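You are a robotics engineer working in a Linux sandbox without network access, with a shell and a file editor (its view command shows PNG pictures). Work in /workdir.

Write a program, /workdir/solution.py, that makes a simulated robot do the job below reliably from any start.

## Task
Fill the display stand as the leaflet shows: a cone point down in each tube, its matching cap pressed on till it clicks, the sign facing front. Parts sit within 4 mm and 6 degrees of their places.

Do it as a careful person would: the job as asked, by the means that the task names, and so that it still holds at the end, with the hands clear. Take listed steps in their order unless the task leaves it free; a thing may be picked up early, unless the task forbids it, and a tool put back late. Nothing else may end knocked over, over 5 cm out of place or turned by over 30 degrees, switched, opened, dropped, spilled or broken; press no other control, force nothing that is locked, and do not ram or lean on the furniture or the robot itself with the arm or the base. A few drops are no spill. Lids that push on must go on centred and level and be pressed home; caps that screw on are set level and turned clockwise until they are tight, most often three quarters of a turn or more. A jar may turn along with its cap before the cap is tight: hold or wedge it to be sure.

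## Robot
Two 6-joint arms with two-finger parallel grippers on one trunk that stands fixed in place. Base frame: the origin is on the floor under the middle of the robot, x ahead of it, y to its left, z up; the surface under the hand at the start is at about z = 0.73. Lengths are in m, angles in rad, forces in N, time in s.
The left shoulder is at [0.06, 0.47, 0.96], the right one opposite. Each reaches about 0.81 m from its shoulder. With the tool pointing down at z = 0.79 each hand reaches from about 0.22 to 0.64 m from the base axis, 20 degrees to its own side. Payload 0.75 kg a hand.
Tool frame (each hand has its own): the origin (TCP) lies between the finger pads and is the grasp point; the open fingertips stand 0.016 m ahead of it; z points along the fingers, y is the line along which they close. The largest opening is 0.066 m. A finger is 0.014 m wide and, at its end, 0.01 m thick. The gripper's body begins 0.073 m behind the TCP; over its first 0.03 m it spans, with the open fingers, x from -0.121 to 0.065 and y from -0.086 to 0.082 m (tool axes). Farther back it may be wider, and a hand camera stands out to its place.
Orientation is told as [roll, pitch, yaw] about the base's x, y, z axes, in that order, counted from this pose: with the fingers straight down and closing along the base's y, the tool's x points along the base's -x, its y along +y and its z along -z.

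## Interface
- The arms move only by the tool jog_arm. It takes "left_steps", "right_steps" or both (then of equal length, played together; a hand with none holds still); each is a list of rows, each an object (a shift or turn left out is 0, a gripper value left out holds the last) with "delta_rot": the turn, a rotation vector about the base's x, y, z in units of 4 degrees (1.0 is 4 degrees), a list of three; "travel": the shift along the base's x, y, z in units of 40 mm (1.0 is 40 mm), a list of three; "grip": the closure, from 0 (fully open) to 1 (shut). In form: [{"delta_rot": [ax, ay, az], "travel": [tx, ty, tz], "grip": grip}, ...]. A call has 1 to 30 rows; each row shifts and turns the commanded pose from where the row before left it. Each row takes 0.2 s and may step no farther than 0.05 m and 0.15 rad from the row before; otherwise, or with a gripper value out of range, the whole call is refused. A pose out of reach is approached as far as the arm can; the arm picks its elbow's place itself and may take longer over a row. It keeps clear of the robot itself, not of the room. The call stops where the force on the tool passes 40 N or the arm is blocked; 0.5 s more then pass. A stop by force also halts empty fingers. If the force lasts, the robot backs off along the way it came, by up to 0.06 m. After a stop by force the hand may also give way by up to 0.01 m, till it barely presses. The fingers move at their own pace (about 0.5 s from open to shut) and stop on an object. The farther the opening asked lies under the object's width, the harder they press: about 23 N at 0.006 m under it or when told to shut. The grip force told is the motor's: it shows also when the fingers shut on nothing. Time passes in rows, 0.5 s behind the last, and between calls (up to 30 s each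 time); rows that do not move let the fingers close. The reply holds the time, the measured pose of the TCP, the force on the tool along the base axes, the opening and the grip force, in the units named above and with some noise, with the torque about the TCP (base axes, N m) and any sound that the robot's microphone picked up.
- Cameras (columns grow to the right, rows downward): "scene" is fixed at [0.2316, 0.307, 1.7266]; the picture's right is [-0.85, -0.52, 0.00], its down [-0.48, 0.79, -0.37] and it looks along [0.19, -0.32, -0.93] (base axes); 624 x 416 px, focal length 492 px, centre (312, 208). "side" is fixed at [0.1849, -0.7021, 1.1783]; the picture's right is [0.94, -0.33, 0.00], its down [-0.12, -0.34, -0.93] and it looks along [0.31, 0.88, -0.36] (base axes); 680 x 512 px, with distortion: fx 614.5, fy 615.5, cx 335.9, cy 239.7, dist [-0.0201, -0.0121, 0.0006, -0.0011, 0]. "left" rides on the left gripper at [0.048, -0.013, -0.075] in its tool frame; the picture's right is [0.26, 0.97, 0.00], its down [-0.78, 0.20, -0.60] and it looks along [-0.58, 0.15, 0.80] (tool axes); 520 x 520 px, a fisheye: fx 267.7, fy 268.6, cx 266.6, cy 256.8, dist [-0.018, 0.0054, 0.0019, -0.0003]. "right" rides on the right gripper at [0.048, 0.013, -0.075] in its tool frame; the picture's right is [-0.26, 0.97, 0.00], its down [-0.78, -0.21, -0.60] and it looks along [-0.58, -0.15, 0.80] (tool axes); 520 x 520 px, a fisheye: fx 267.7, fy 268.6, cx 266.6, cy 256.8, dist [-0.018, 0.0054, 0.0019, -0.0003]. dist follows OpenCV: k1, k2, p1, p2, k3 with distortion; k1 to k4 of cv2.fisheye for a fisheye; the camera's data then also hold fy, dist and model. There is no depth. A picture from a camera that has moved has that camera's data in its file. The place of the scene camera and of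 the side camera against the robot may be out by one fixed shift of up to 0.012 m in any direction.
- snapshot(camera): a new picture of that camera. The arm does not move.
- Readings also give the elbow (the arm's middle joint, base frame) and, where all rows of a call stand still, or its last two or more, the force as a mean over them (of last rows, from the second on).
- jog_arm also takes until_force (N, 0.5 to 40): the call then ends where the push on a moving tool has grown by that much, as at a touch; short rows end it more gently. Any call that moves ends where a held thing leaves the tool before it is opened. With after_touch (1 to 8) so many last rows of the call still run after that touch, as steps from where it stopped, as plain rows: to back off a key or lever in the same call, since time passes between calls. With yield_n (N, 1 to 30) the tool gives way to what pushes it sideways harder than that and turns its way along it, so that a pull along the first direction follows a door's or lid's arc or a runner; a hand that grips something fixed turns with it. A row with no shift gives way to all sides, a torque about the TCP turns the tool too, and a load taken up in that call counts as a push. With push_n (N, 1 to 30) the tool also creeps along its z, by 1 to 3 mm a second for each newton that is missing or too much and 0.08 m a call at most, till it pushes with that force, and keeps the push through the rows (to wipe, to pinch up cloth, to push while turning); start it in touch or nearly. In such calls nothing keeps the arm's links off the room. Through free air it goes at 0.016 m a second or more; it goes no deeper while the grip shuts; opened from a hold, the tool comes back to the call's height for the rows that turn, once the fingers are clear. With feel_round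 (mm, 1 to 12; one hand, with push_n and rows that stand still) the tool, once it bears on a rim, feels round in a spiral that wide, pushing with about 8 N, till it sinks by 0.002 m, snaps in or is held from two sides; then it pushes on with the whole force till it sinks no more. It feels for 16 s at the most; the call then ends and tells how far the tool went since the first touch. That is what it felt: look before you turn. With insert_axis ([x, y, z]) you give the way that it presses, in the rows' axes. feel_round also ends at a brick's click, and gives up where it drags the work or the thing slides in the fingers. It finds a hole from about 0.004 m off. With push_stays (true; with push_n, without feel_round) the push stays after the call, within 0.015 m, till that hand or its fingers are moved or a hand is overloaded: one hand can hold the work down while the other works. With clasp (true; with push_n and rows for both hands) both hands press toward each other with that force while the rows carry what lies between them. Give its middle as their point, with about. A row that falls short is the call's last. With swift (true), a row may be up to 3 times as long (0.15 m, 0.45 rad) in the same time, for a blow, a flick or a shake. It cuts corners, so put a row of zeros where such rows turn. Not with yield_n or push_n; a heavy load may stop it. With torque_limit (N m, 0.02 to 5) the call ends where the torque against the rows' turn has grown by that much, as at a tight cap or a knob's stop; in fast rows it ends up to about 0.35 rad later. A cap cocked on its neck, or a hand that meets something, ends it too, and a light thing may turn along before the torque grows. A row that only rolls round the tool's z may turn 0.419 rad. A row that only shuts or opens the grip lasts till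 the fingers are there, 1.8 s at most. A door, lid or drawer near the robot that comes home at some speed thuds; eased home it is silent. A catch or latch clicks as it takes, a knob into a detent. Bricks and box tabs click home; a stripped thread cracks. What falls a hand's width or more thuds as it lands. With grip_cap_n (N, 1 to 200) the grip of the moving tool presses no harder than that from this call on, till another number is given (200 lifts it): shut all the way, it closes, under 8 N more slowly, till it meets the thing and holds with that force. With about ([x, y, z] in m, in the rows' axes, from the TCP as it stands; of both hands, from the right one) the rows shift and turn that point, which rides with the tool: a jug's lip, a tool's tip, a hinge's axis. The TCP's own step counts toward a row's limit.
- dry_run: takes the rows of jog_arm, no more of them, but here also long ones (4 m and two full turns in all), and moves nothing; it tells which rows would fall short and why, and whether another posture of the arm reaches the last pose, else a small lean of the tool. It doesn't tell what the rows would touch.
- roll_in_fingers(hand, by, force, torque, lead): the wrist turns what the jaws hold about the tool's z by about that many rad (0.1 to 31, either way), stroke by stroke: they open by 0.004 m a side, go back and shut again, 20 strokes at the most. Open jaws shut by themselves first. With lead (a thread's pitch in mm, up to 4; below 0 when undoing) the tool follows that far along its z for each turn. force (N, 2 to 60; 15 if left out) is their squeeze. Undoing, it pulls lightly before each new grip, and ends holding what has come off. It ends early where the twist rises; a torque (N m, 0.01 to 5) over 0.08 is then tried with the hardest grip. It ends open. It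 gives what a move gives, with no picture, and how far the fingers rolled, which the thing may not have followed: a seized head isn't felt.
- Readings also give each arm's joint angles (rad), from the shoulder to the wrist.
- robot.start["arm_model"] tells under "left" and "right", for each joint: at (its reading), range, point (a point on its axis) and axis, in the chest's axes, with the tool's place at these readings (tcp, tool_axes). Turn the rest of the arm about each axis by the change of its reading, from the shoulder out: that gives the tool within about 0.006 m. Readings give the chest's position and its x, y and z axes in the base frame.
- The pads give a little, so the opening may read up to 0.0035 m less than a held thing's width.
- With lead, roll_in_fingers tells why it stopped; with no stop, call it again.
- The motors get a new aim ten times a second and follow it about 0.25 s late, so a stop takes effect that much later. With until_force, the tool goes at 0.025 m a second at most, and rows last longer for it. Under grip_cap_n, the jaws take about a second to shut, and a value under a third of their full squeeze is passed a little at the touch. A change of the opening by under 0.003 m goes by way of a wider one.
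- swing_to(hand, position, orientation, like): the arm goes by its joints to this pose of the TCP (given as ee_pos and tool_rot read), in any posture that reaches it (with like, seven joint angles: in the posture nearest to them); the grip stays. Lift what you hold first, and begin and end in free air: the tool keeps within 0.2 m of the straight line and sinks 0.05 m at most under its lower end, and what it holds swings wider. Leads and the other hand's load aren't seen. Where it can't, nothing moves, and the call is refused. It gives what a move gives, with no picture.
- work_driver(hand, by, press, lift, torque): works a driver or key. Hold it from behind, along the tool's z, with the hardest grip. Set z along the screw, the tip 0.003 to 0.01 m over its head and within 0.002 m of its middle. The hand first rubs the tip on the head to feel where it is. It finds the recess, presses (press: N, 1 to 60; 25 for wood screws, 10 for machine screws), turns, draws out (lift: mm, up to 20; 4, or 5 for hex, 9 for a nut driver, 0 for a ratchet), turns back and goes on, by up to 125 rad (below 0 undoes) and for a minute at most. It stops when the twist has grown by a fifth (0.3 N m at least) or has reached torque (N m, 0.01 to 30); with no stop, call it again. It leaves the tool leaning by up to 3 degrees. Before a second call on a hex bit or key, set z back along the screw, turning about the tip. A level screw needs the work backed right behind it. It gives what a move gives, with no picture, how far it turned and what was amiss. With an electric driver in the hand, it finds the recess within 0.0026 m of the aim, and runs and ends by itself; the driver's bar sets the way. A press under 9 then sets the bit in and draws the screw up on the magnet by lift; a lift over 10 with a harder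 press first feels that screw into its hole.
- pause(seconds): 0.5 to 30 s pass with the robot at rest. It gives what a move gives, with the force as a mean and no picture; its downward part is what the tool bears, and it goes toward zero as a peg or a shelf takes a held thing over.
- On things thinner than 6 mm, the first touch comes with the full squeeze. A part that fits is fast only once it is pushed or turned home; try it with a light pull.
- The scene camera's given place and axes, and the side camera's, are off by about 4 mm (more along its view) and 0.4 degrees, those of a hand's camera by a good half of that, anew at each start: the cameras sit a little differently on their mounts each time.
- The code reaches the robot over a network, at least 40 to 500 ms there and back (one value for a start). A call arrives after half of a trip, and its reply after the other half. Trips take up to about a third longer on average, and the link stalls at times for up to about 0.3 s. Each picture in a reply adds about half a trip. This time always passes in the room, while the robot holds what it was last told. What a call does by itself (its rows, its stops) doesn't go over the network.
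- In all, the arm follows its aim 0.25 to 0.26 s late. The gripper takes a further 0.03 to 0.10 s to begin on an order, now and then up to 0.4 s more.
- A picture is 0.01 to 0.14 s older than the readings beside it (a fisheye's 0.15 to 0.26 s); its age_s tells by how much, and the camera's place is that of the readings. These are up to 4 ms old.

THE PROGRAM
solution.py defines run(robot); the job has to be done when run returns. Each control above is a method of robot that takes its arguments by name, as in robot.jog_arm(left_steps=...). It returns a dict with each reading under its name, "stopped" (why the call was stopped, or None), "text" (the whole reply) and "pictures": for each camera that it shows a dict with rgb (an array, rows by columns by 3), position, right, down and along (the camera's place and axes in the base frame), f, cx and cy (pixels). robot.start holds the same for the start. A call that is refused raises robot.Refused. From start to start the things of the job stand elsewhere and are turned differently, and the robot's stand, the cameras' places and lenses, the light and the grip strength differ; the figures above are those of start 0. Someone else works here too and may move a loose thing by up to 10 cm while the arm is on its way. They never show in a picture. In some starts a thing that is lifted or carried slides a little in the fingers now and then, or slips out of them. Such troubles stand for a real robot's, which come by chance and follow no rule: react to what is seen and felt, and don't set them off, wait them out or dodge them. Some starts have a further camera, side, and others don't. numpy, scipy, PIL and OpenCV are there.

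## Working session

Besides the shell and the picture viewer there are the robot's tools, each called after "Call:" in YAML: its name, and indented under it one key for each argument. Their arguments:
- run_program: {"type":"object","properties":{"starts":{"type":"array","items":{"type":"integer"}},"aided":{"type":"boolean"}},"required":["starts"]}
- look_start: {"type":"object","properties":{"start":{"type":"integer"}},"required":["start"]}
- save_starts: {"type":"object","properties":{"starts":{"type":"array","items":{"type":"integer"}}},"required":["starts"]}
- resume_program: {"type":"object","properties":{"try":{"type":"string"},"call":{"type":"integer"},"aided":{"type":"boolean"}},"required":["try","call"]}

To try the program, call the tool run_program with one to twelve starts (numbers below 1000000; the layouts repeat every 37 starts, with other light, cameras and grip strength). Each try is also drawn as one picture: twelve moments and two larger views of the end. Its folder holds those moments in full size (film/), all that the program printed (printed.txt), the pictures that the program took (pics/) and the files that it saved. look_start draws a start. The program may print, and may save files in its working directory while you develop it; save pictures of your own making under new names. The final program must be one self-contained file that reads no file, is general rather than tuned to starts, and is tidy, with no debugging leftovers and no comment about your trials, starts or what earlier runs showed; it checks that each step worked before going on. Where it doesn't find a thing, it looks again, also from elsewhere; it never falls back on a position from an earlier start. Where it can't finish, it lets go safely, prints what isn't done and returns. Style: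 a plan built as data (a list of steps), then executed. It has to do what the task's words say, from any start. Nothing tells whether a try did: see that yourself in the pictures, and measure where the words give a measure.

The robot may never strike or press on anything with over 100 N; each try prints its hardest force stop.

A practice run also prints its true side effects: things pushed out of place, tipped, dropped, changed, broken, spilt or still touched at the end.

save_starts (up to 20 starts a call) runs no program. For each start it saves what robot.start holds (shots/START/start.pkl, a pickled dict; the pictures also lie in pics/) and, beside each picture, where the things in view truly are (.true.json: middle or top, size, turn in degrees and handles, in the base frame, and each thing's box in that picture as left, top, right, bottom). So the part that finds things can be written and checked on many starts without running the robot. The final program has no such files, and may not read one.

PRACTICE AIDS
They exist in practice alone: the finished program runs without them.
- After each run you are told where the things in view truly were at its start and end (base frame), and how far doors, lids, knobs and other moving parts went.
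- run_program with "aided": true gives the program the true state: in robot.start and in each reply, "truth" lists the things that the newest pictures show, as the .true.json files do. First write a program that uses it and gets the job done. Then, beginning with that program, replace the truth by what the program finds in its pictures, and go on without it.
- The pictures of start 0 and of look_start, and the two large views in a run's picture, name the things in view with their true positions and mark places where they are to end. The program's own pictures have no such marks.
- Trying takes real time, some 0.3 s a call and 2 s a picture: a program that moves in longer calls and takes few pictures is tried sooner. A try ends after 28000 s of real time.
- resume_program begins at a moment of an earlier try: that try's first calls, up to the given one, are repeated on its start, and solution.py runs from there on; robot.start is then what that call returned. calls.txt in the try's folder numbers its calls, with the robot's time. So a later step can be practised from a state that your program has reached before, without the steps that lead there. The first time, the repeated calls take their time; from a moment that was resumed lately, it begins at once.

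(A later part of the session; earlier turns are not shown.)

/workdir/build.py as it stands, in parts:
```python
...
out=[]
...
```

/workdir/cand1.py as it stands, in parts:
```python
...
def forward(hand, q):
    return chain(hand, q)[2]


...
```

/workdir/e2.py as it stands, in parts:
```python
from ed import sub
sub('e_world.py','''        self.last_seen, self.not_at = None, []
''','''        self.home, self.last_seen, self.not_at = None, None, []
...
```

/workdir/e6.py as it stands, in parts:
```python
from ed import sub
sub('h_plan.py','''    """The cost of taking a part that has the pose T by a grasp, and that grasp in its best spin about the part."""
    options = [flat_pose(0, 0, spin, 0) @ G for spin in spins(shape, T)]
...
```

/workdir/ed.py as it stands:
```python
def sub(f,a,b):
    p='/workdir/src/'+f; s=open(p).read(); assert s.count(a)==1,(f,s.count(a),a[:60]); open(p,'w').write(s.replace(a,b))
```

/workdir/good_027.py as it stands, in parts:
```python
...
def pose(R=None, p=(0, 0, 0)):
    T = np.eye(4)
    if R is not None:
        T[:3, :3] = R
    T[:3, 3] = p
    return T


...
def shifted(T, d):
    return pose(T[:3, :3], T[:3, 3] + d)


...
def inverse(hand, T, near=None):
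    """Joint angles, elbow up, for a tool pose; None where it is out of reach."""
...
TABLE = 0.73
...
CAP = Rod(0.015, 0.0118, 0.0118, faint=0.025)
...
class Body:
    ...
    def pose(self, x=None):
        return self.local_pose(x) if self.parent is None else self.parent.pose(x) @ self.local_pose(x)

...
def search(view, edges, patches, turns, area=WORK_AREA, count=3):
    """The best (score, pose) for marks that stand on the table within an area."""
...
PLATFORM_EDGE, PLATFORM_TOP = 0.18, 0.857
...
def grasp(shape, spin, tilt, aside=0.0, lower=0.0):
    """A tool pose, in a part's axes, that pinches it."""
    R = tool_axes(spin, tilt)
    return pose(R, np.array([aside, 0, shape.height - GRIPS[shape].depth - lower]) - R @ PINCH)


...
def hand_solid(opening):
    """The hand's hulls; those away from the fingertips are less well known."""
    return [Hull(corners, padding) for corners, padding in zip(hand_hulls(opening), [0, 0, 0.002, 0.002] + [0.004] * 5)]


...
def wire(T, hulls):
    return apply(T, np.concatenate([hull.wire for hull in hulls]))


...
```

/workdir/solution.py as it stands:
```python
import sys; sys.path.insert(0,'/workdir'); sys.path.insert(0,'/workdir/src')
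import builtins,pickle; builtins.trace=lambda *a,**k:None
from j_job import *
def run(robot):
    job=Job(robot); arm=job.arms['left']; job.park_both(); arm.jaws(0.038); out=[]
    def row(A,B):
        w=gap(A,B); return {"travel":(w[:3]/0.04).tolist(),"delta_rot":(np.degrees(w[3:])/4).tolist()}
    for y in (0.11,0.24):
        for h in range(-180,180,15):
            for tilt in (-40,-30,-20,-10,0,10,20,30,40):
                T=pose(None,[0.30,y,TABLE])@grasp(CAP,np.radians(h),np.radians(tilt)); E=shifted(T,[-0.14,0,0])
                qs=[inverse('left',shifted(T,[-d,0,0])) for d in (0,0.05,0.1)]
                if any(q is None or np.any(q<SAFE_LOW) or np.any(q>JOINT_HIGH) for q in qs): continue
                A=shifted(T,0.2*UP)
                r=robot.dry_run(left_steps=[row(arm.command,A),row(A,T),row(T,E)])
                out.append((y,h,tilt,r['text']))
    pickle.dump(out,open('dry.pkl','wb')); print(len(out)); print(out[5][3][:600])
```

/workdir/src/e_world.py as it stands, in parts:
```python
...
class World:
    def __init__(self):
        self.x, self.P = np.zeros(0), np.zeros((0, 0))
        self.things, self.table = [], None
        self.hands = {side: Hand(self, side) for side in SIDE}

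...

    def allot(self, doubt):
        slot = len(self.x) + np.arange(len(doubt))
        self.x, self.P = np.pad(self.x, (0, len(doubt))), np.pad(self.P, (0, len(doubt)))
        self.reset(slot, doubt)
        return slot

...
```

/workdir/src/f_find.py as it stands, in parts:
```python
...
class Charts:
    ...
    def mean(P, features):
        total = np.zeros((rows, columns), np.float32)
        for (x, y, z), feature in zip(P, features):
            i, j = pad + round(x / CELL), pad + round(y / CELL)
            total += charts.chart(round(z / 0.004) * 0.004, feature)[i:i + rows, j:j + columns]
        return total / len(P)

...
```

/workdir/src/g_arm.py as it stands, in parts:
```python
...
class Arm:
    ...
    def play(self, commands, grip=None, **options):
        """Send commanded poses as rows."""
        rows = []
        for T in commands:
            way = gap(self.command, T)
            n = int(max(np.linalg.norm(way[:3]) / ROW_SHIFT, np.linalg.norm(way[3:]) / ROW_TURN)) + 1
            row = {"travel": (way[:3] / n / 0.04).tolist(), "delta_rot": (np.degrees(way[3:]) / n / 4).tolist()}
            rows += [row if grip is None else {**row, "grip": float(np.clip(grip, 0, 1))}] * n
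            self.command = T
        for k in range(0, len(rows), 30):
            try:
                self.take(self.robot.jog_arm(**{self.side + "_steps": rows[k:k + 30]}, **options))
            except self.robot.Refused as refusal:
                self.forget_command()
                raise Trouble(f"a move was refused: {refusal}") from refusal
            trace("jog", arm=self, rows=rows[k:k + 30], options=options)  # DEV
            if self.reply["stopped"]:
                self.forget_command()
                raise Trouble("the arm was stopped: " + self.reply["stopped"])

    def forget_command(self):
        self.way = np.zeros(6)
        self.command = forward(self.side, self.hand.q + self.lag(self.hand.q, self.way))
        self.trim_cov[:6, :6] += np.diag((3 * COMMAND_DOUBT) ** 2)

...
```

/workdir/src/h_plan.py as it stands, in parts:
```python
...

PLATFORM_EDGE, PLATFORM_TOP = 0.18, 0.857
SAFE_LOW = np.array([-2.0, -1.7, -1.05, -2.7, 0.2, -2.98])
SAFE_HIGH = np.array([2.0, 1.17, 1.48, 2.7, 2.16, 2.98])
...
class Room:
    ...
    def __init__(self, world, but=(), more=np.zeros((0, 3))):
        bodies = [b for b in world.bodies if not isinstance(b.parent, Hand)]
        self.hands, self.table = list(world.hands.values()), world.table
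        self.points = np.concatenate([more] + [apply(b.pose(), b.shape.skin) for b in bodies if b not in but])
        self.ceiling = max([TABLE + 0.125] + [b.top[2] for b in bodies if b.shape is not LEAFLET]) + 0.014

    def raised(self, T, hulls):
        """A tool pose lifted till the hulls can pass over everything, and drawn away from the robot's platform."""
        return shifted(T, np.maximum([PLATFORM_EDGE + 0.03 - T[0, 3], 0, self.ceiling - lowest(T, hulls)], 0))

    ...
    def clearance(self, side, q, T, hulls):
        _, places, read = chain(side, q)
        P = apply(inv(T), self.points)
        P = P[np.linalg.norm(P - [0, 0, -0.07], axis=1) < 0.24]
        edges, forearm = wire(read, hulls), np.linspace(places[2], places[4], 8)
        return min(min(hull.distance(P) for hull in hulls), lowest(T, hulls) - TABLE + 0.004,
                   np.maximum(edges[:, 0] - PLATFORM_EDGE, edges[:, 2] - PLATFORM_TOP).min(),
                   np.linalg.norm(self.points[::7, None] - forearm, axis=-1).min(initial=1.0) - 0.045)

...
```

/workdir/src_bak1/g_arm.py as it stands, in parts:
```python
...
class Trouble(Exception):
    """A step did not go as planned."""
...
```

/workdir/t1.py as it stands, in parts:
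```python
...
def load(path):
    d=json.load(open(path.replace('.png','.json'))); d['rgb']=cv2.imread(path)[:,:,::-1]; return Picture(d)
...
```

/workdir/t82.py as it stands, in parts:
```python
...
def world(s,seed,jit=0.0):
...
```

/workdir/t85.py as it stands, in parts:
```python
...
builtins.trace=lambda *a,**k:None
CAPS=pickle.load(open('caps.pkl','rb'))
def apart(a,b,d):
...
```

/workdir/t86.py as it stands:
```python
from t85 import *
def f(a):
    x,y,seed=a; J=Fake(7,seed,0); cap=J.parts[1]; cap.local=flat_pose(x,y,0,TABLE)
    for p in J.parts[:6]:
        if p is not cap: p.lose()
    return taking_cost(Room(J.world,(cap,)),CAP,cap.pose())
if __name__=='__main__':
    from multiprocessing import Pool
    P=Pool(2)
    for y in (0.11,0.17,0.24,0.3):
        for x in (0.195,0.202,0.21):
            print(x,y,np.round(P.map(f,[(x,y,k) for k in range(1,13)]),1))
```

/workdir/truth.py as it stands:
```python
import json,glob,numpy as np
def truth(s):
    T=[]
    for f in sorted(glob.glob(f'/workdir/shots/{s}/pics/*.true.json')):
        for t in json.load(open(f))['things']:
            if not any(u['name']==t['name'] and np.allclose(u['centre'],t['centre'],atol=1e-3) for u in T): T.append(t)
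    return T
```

```bash
cd /workdir; cp good_027.py solution.py; export OMP_NUM_THREADS=1 OPENBLAS_NUM_THREADS=1; cat > t87.py <<'E'
from t85 import *
import re
D=pickle.load(open('runs/028_start7/dry.pkl','rb'))
hulls=hand_solid(0.038); tab={}
for y,h,tilt,text in D:
    m=re.search(r"row 3: the arm would meet the robot's body; short by ([\d.]+) m",text)
    T=pose(None,[0.30,y,TABLE])@grasp(CAP,np.radians(h),np.radians(tilt))
    real=0.16+float(m.group(1)) if m and 'row 2' not in text and 'row 1' not in text else np.nan
    E=wire(T,hulls); low=E[E[:,2]<PLATFORM_TOP]; model=0.30-(low[:,0].min()-PLATFORM_EDGE)
    q=inverse('left',shifted(T,[-0.1,0,0]))
    tab[y,h,tilt]=(real,model,q[4],text)
for y in (0.24,):
    print('y',y,'tilt -40..40: real/model/q4')
    for h in range(-180,180,15):
        print('%4d'%h,' '.join(('%3.0f/%3.0f/%.1f'%(1000*tab[y,h,t][0],1000*tab[y,h,t][1],tab[y,h,t][2]) if (y,h,t) in tab else ' '*11) for t in range(-40,41,10)))
import collections
print(collections.Counter(re.sub(r'[\d.]+','#',v[3])[:150] for v in tab.values()).most_common(6))
E
python t87.py
```

```text
y 0.24 tilt -40..40: real/model/q4
-180 nan/376/0.7 nan/366/0.5 nan/351/0.4 nan/326/0.3 220/305/0.4 200/270/0.6 189/193/0.7 184/188/0.9 178/189/1.1
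-165 nan/375/0.8 nan/366/0.6 nan/351/0.5 nan/315/0.4 232/294/0.4 214/269/0.5 200/201/0.7 194/193/0.8 187/194/1.0
-150 nan/362/0.9 nan/353/0.7 nan/340/0.6 nan/295/0.5 266/282/0.4 229/266/0.5 217/211/0.6 204/203/0.7 200/198/0.9
-135 nan/335/1.0 nan/329/0.8 nan/318/0.7 289/281/0.5 253/270/0.4 243/257/0.4 233/224/0.5 221/216/0.6 211/205/0.8
-120 298/301/1.1 287/294/0.9 279/286/0.7 268/277/0.6 259/253/0.4 251/244/0.3 245/242/0.4 238/236/0.5 230/227/0.7
-105 278/287/1.2 275/283/1.0 271/279/0.8 267/274/0.6 261/256/0.4 256/256/0.3 253/256/0.3 249/253/0.5            
 -90 262/265/1.2 262/265/1.0 262/265/0.8 261/265/0.6 261/265/0.4 259/265/0.2 261/265/0.2 262/265/0.5            
 -75 243/253/1.3 245/256/1.1 250/260/0.9 254/264/0.6 258/268/0.4                                                
 -60 227/236/1.3 233/243/1.1 241/250/0.9 248/257/0.7 255/265/0.4                                                
 -45 208/215/1.3 217/225/1.1 227/235/0.9 237/245/0.6 247/256/0.4                                                
 -30 191/198/1.2 198/204/1.0 210/218/0.8 223/233/0.6 239/246/0.4 252/261/0.2             284/289/0.5            
 -15 179/194/1.2 186/197/1.0 202/215/0.8 221/231/0.6 240/246/0.4 255/263/0.3 267/278/0.3 277/290/0.5            
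   0 167/189/1.1 183/191/0.9 201/209/0.7 220/226/0.6 240/241/0.4 255/259/0.3 267/274/0.4 277/287/0.5 nan/313/0.7
  15 179/194/1.0 185/197/0.8 198/215/0.7 215/231/0.5 234/246/0.4 249/259/0.4 261/270/0.5 274/278/0.6 nan/313/0.8
  30 191/198/0.9 197/204/0.7 209/218/0.6 223/233/0.5 237/246/0.4 253/258/0.4 268/268/0.6 284/275/0.7 nan/305/0.9
  45 206/215/0.8 215/225/0.6 226/235/0.5 237/245/0.4 249/256/0.4 262/266/0.5 275/275/0.6 287/283/0.8 nan/291/1.0
  60 227/236/0.7 235/243/0.5 242/250/0.4 249/257/0.3 258/265/0.4 268/272/0.5 277/278/0.7 284/284/0.9 295/288/1.1
  75 247/253/0.7 251/256/0.5 254/260/0.3 259/264/0.3 264/268/0.4 268/271/0.6 274/275/0.8 278/278/1.0 281/280/1.2
  90 265/265/0.7 265/265/0.5 265/265/0.2 263/265/0.2 263/265/0.4 265/265/0.6 265/265/0.8 265/265/1.0 265/265/1.2
 105 280/287/0.9 275/283/0.5                         261/269/0.4 256/265/0.6                                    
 120                                                                                                            
 135                                                                                                            
 150 nan/362/0.8 nan/353/0.5                         nan/300/0.4 nan/270/0.6 nan/220/0.8 nan/207/1.0 nan/198/1.2
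 165 nan/375/0.7 nan/366/0.5 nan/351/0.3 nan/327/0.3 nan/307/0.4 nan/273/0.6 nan/201/0.8 nan/193/1.0 nan/194/1.2
[("left hand would fall short: row # (row #: the arm would meet the robot's body; short by # m and # rad; no clear posture reaches the last pose from her", 281), ('left hand would fall short: row #, #, # (row #: joint # at its end (# is at the shoulder); short by # m and # rad; no clear posture reaches the last p', 42), ("left hand would fall short: row #, # (row #: the arm would meet the robot's body; short by # m and # rad; no clear posture reaches the last pose from ", 40), ('left hand would fall short: row #, # (row #: joint # at its end (# is at the shoulder); short by # m and # rad; no clear posture reaches the last pose', 2)]
```

```bash
cd /workdir; export OMP_NUM_THREADS=1 OPENBLAS_NUM_THREADS=1; cp -r src src_bak5; python - <<'E'
from ed import sub
sub('h_plan.py','''        edges, forearm = wire(read, hulls), np.linspace(places[2], places[4], 8)
''','''        edges, forearm = wire(read, hulls[2:]), np.linspace(places[2], places[4], 8)
''')
E
sed -i 's/E=wire(T,hulls)/E=wire(T,hulls[2:])/' t87.py; cat >> t87.py <<'E'
bad=[(k,round(v[0]*1000),round(v[1]*1000)) for k,v in tab.items() if v[0]>v[1]+0.003]; print(len(bad),bad)
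E
python t87.py | grep -E "^( +-?(0|15|30|165|180|150)|-180|-165|-150|[0-9])" | cut -c1-900; python t86.py
```

```text
-180 nan/376/0.7 nan/366/0.5 nan/351/0.4 nan/326/0.3 220/305/0.4 200/270/0.6 189/193/0.7 184/180/0.9 178/171/1.1
-165 nan/375/0.8 nan/366/0.6 nan/351/0.5 nan/315/0.4 232/294/0.4 214/269/0.5 200/201/0.7 194/192/0.8 187/183/1.0
-150 nan/362/0.9 nan/353/0.7 nan/340/0.6 nan/295/0.5 266/282/0.4 229/266/0.5 217/211/0.6 204/203/0.7 200/194/0.9
 -30 191/192/1.2 198/204/1.0 210/218/0.8 223/233/0.6 239/246/0.4 252/261/0.2             284/289/0.5            
 -15 179/180/1.2 186/197/1.0 202/215/0.8 221/231/0.6 240/246/0.4 255/263/0.3 267/278/0.3 277/290/0.5            
   0 167/173/1.1 183/191/0.9 201/209/0.7 220/226/0.6 240/241/0.4 255/259/0.3 267/274/0.4 277/287/0.5 nan/313/0.7
  15 179/180/1.0 185/197/0.8 198/215/0.7 215/231/0.5 234/246/0.4 249/259/0.4 261/270/0.5 274/278/0.6 nan/313/0.8
  30 191/192/0.9 197/204/0.7 209/218/0.6 223/233/0.5 237/246/0.4 253/258/0.4 268/268/0.6 284/275/0.7 nan/305/0.9
 150 nan/362/0.8 nan/353/0.5                         nan/300/0.4 nan/270/0.6 nan/220/0.8 nan/207/1.0 nan/195/1.2
 165 nan/375/0.7 nan/366/0.5 nan/351/0.3 nan/327/0.3 nan/307/0.4 nan/273/0.6 nan/201/0.8 nan/192/1.0 nan/183/1.2
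34 [((0.11, -180, 30), 184, 180), ((0.11, -180, 40), 178, 171), ((0.11, -165, 40), 187, 183), ((0.11, -150, 20), 217, 211), ((0.11, -150, 40), 200, 194), ((0.11, -135, -10), 289, 281), ((0.11, -135, 20), 233, 224), ((0.11, -135, 30), 221, 216), ((0.11, -135, 40), 211, 205), ((0.11, -120, 0), 259, 253), ((0.11, -120, 10), 251, 244), ((0.11, -120, 20), 245, 242), ((0.11, -120, 40), 230, 227), ((0.11, -105, 0), 261, 256), ((0.11, 30, 30), 283, 275), ((0.11, 45, 30), 287, 283), ((0.11, 60, 40), 295, 288), ((0.24, -180, 30), 184, 180), ((0.24, -180, 40), 178, 171), ((0.24, -165, 40), 187, 183), ((0.24, -150, 20), 217, 211), ((0.24, -150, 40), 200, 194), ((0.24, -135, -10), 289, 281), ((0.24, -135, 20), 233, 224), ((0.24, -135, 30), 221, 216), ((0.24, -135, 40), 211, 205), ((0.24, -120, 0), 259, 253), ((0.24, -120, 10), 251, 244), ((0.24, -120, 20), 245, 242), ((0.24, -120, 40), 230, 227), ((0
0.195 0.11 [3.3 2.9 2.1 2.1 2.1 2.4 2.5 4.  2.5 2.2 3.  1.8]
0.202 0.11 [2.5 2.5 1.7 1.7 1.7 2.1 2.3 2.9 2.3 2.1 2.1 1.4]
0.21 0.11 [2.1 2.1 1.2 1.7 1.4 1.9 2.  2.5 2.1 1.7 1.8 1.1]
0.195 0.17 [3.4 2.6 2.2 2.2 2.1 2.5 2.6 3.2 2.6 2.4 3.  1.8]
0.202 0.17 [2.6 2.3 1.8 1.8 1.5 2.1 2.2 3.  2.2 2.2 2.2 1.5]
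0.21 0.17 [2.2 2.1 1.4 1.8 1.4 1.8 2.1 2.5 2.1 1.8 1.8 1.2]
0.195 0.24 [3.4 2.6 2.3 2.2 1.9 2.6 2.6 3.  2.6 2.4 3.1 1.9]
0.202 0.24 [2.6 2.2 1.9 1.9 1.6 2.2 2.2 2.6 2.2 2.2 2.3 1.6]
0.21 0.24 [2.2 2.  1.6 1.8 1.3 1.8 2.  2.5 2.2 1.9 1.9 1.3]
0.195 0.3 [4.9 2.7 3.8 2.3 1.9 2.6 2.3 3.  2.7 2.4 4.9 1.7]
0.202 0.3 [2.7 2.3 2.  1.9 1.6 2.2 2.3 2.6 2.3 2.3 3.8 1.6]
0.21 0.3 [2.3 2.  1.6 1.9 1.4 1.9 1.9 2.2 2.3 1.9 2.  1.4]
```

```bash
cd /workdir; export OMP_NUM_THREADS=1 OPENBLAS_NUM_THREADS=1; cat > t88.py <<'E'
from t85 import *
import re
D=pickle.load(open('runs/028_start7/dry.pkl','rb')); hulls=hand_solid(0.038); X=[]
for y,h,tilt,text in D:
    m=re.search(r"row 3: the arm would meet the robot's body; short by ([\d.]+) m",text)
    if m and y==0.24 and 'row 2' not in text and 'row 1' not in text: X.append((h,tilt,0.16+float(m.group(1)),pose(None,[0.30,y,TABLE])@grasp(CAP,np.radians(h),np.radians(tilt))))
real=np.array([x[2] for x in X])
for s in (0,-0.004,-0.006,-0.008):
  for top in (0.857,0.87):
    mod=[]
    for h,t,r,T in X:
        E=wire(T@pose(None,[s,0,0]),hulls[2:]); mod.append(0.30-(E[E[:,2]<top,0].min()-PLATFORM_EDGE))
    d=(real-np.array(mod))*1000; near=real<0.215
    print(s,top,'optimism max %.1f, near: max %.1f min %.1f'%(d.max(),d[near].max(),d[near].min()),[(X[k][0],X[k][1],round(d[k])) for k in np.argsort(-d)[:6]])
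E
python t88.py
```

```text
0 0.857 optimism max 9.4, near: max 7.4 min -69.7 [(-135, 20, 9), (30, 30, 9), (-135, -10, 8), (-120, 10, 7), (-180, 40, 7), (60, 40, 7)]
0 0.87 optimism max 8.0, near: max 7.4 min -86.2 [(-135, -10, 8), (-180, 40, 7), (60, 40, 7), (-135, 40, 6), (-150, 40, 6), (-135, 30, 5)]
-0.004 0.857 optimism max 11.7, near: max 4.3 min -73.6 [(30, 30, 12), (-135, 20, 12), (60, 40, 8), (45, 30, 7), (-135, 30, 7), (-120, 20, 6)]
-0.004 0.87 optimism max 8.1, near: max 4.3 min -90.2 [(60, 40, 8), (45, 30, 7), (-135, -10, 5), (-180, 40, 4), (-135, 40, 4), (30, 20, 4)]
-0.006 0.857 optimism max 13.2, near: max 3.6 min -71.5 [(30, 30, 13), (-135, 20, 10), (60, 40, 9), (45, 30, 8), (-135, 30, 5), (30, 20, 5)]
-0.006 0.87 optimism max 8.8, near: max 3.6 min -92.1 [(60, 40, 9), (45, 30, 8), (30, 20, 5), (0, 0, 5), (45, 20, 4), (-135, -10, 4)]
-0.008 0.857 optimism max 14.7, near: max 5.1 min -73.4 [(30, 30, 15), (60, 40, 10), (45, 30, 9), (-135, 20, 9), (30, 20, 7), (0, 0, 7)]
-0.008 0.87 optimism max 9.6, near: max 5.1 min -94.1 [(60, 40, 10), (45, 30, 9), (30, 20, 7), (0, 0, 7), (45, 20, 6), (-15, -40, 5)]
```

```bash
cd /workdir; export OMP_NUM_THREADS=1 OPENBLAS_NUM_THREADS=1; grep -n "PLATFORM_" src/*.py | cut -c1-170; python - <<'E'
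from ed import sub
sub('h_plan.py','''PLATFORM_EDGE, PLATFORM_TOP = 0.18, 0.857
''','''PLATFORM_TOP = 0.857
''')
sub('h_plan.py','''        self.hands, self.table = list(world.hands.values()), world.table
''','''        self.hands, self.table, self.platform_edge = list(world.hands.values()), world.table, world.platform_edge
''')
sub('h_plan.py','np.maximum([PLATFORM_EDGE + 0.03','np.maximum([self.platform_edge + 0.03')
sub('h_plan.py','edges[:, 0] - PLATFORM_EDGE','edges[:, 0] - self.platform_edge')
sub('e_world.py','''        self.things, self.table = [], None
''','''        self.things, self.table, self.platform_edge = [], None, 0.18
''')
sub('e_world.py','''    def allot(self, doubt):''','''    def note_stop(self, T):
        """A hand that is held short of a pose near the robot has met the guard round its platform: keep farther off."""
        if T[0, 3] < self.platform_edge + 0.12:
            self.platform_edge += 0.004

    def allot(self, doubt):''')
sub('g_arm.py','''            self.forget_command()
            raise Trouble("the arm fell short")''','''            self.forget_command()
            self.world.note_stop(forward(self.side, path[-1]))
            raise Trouble("the arm fell short")''')
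E
python - <<'E'
import pickle,numpy as np
from truth import truth
C=pickle.load(open('caps.pkl','rb')); out=[]
rng=np.random.default_rng(0)
for s,(caps,leaf) in enumerate(C):
    T=[t for t in truth(s) if 'cap' in t['name']]
    caps=[(c,np.array(p)) for c,p in caps if p[0]<0.66 and p[1]>0.04 and not (s==34 and p[0]>0.55) and not (s==18 and p[0]>0.44)]
    d=[min((np.array(t['centre'][:2])-p for c,p in caps),key=np.linalg.norm) for t in T]; d=[v for v in d if np.linalg.norm(v)<0.025]
    sh=np.mean(d,0) if d else 0; caps=[(c,p+sh) for c,p in caps]
    for t in T:
        if min(np.linalg.norm(np.array(t['centre'][:2])-p) for c,p in caps)>0.025: caps.append((t['name'].split()[0],np.array(t['centre'][:2])))
    blocks=np.array([t['centre'][:2] for t in truth(s) if 'cap' not in t['name']])
    for c in ('brown','white','pink'):
        while sum(k==c for k,_ in caps)<2:
            p=rng.uniform([.22,.1],[.55,.38])
            if np.linalg.norm(blocks-p,axis=1).min()>0.11 and min(np.linalg.norm(q-p) for _,q in caps)>0.05: caps.append((c,p)); print(s,'added',c,p.round(2))
    caps=[x for c in ('brown','white','pink') for x in [y for y in caps if y[0]==c][:2]]
    out.append((caps,leaf if leaf is not None else C[7][1]))
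pickle.dump(out,open('caps2.pkl','wb'))
E
sed -i "s/caps.pkl/caps2.pkl/" t85.py; sed -i 's/cap=J.parts\[1\]/cap=J.parts[1]/' t86.py
(python t85.py "[(s,k,0) for k in (2,3,4,5) for s in (7,11,18,34,10)]" > m1.txt 2>&1; python t85.py "[(s,k,10) for k in (4,5) for s in range(37)]+[(s,k,4) for k in (6,7) for s in range(37)]" > m2.txt 2>&1; echo finished; cat m1.txt m2.txt) > m0.txt 2>&1 &
python build.py; cp solution.py cand_029.py
```

```text
src/h_plan.py:5:PLATFORM_EDGE, PLATFORM_TOP = 0.18, 0.857
src/h_plan.py:121:        return shifted(T, np.maximum([PLATFORM_EDGE + 0.03 - T[0, 3], 0, self.ceiling - lowest(T, hulls)], 0))
src/h_plan.py:135:                   np.maximum(edges[:, 0] - PLATFORM_EDGE, edges[:, 2] - PLATFORM_TOP).min(),
10 added white [0.49 0.36]
18 added brown [0.55 0.37]
34 added pink [0.26 0.3 ]
2321 lines, longest 130
```

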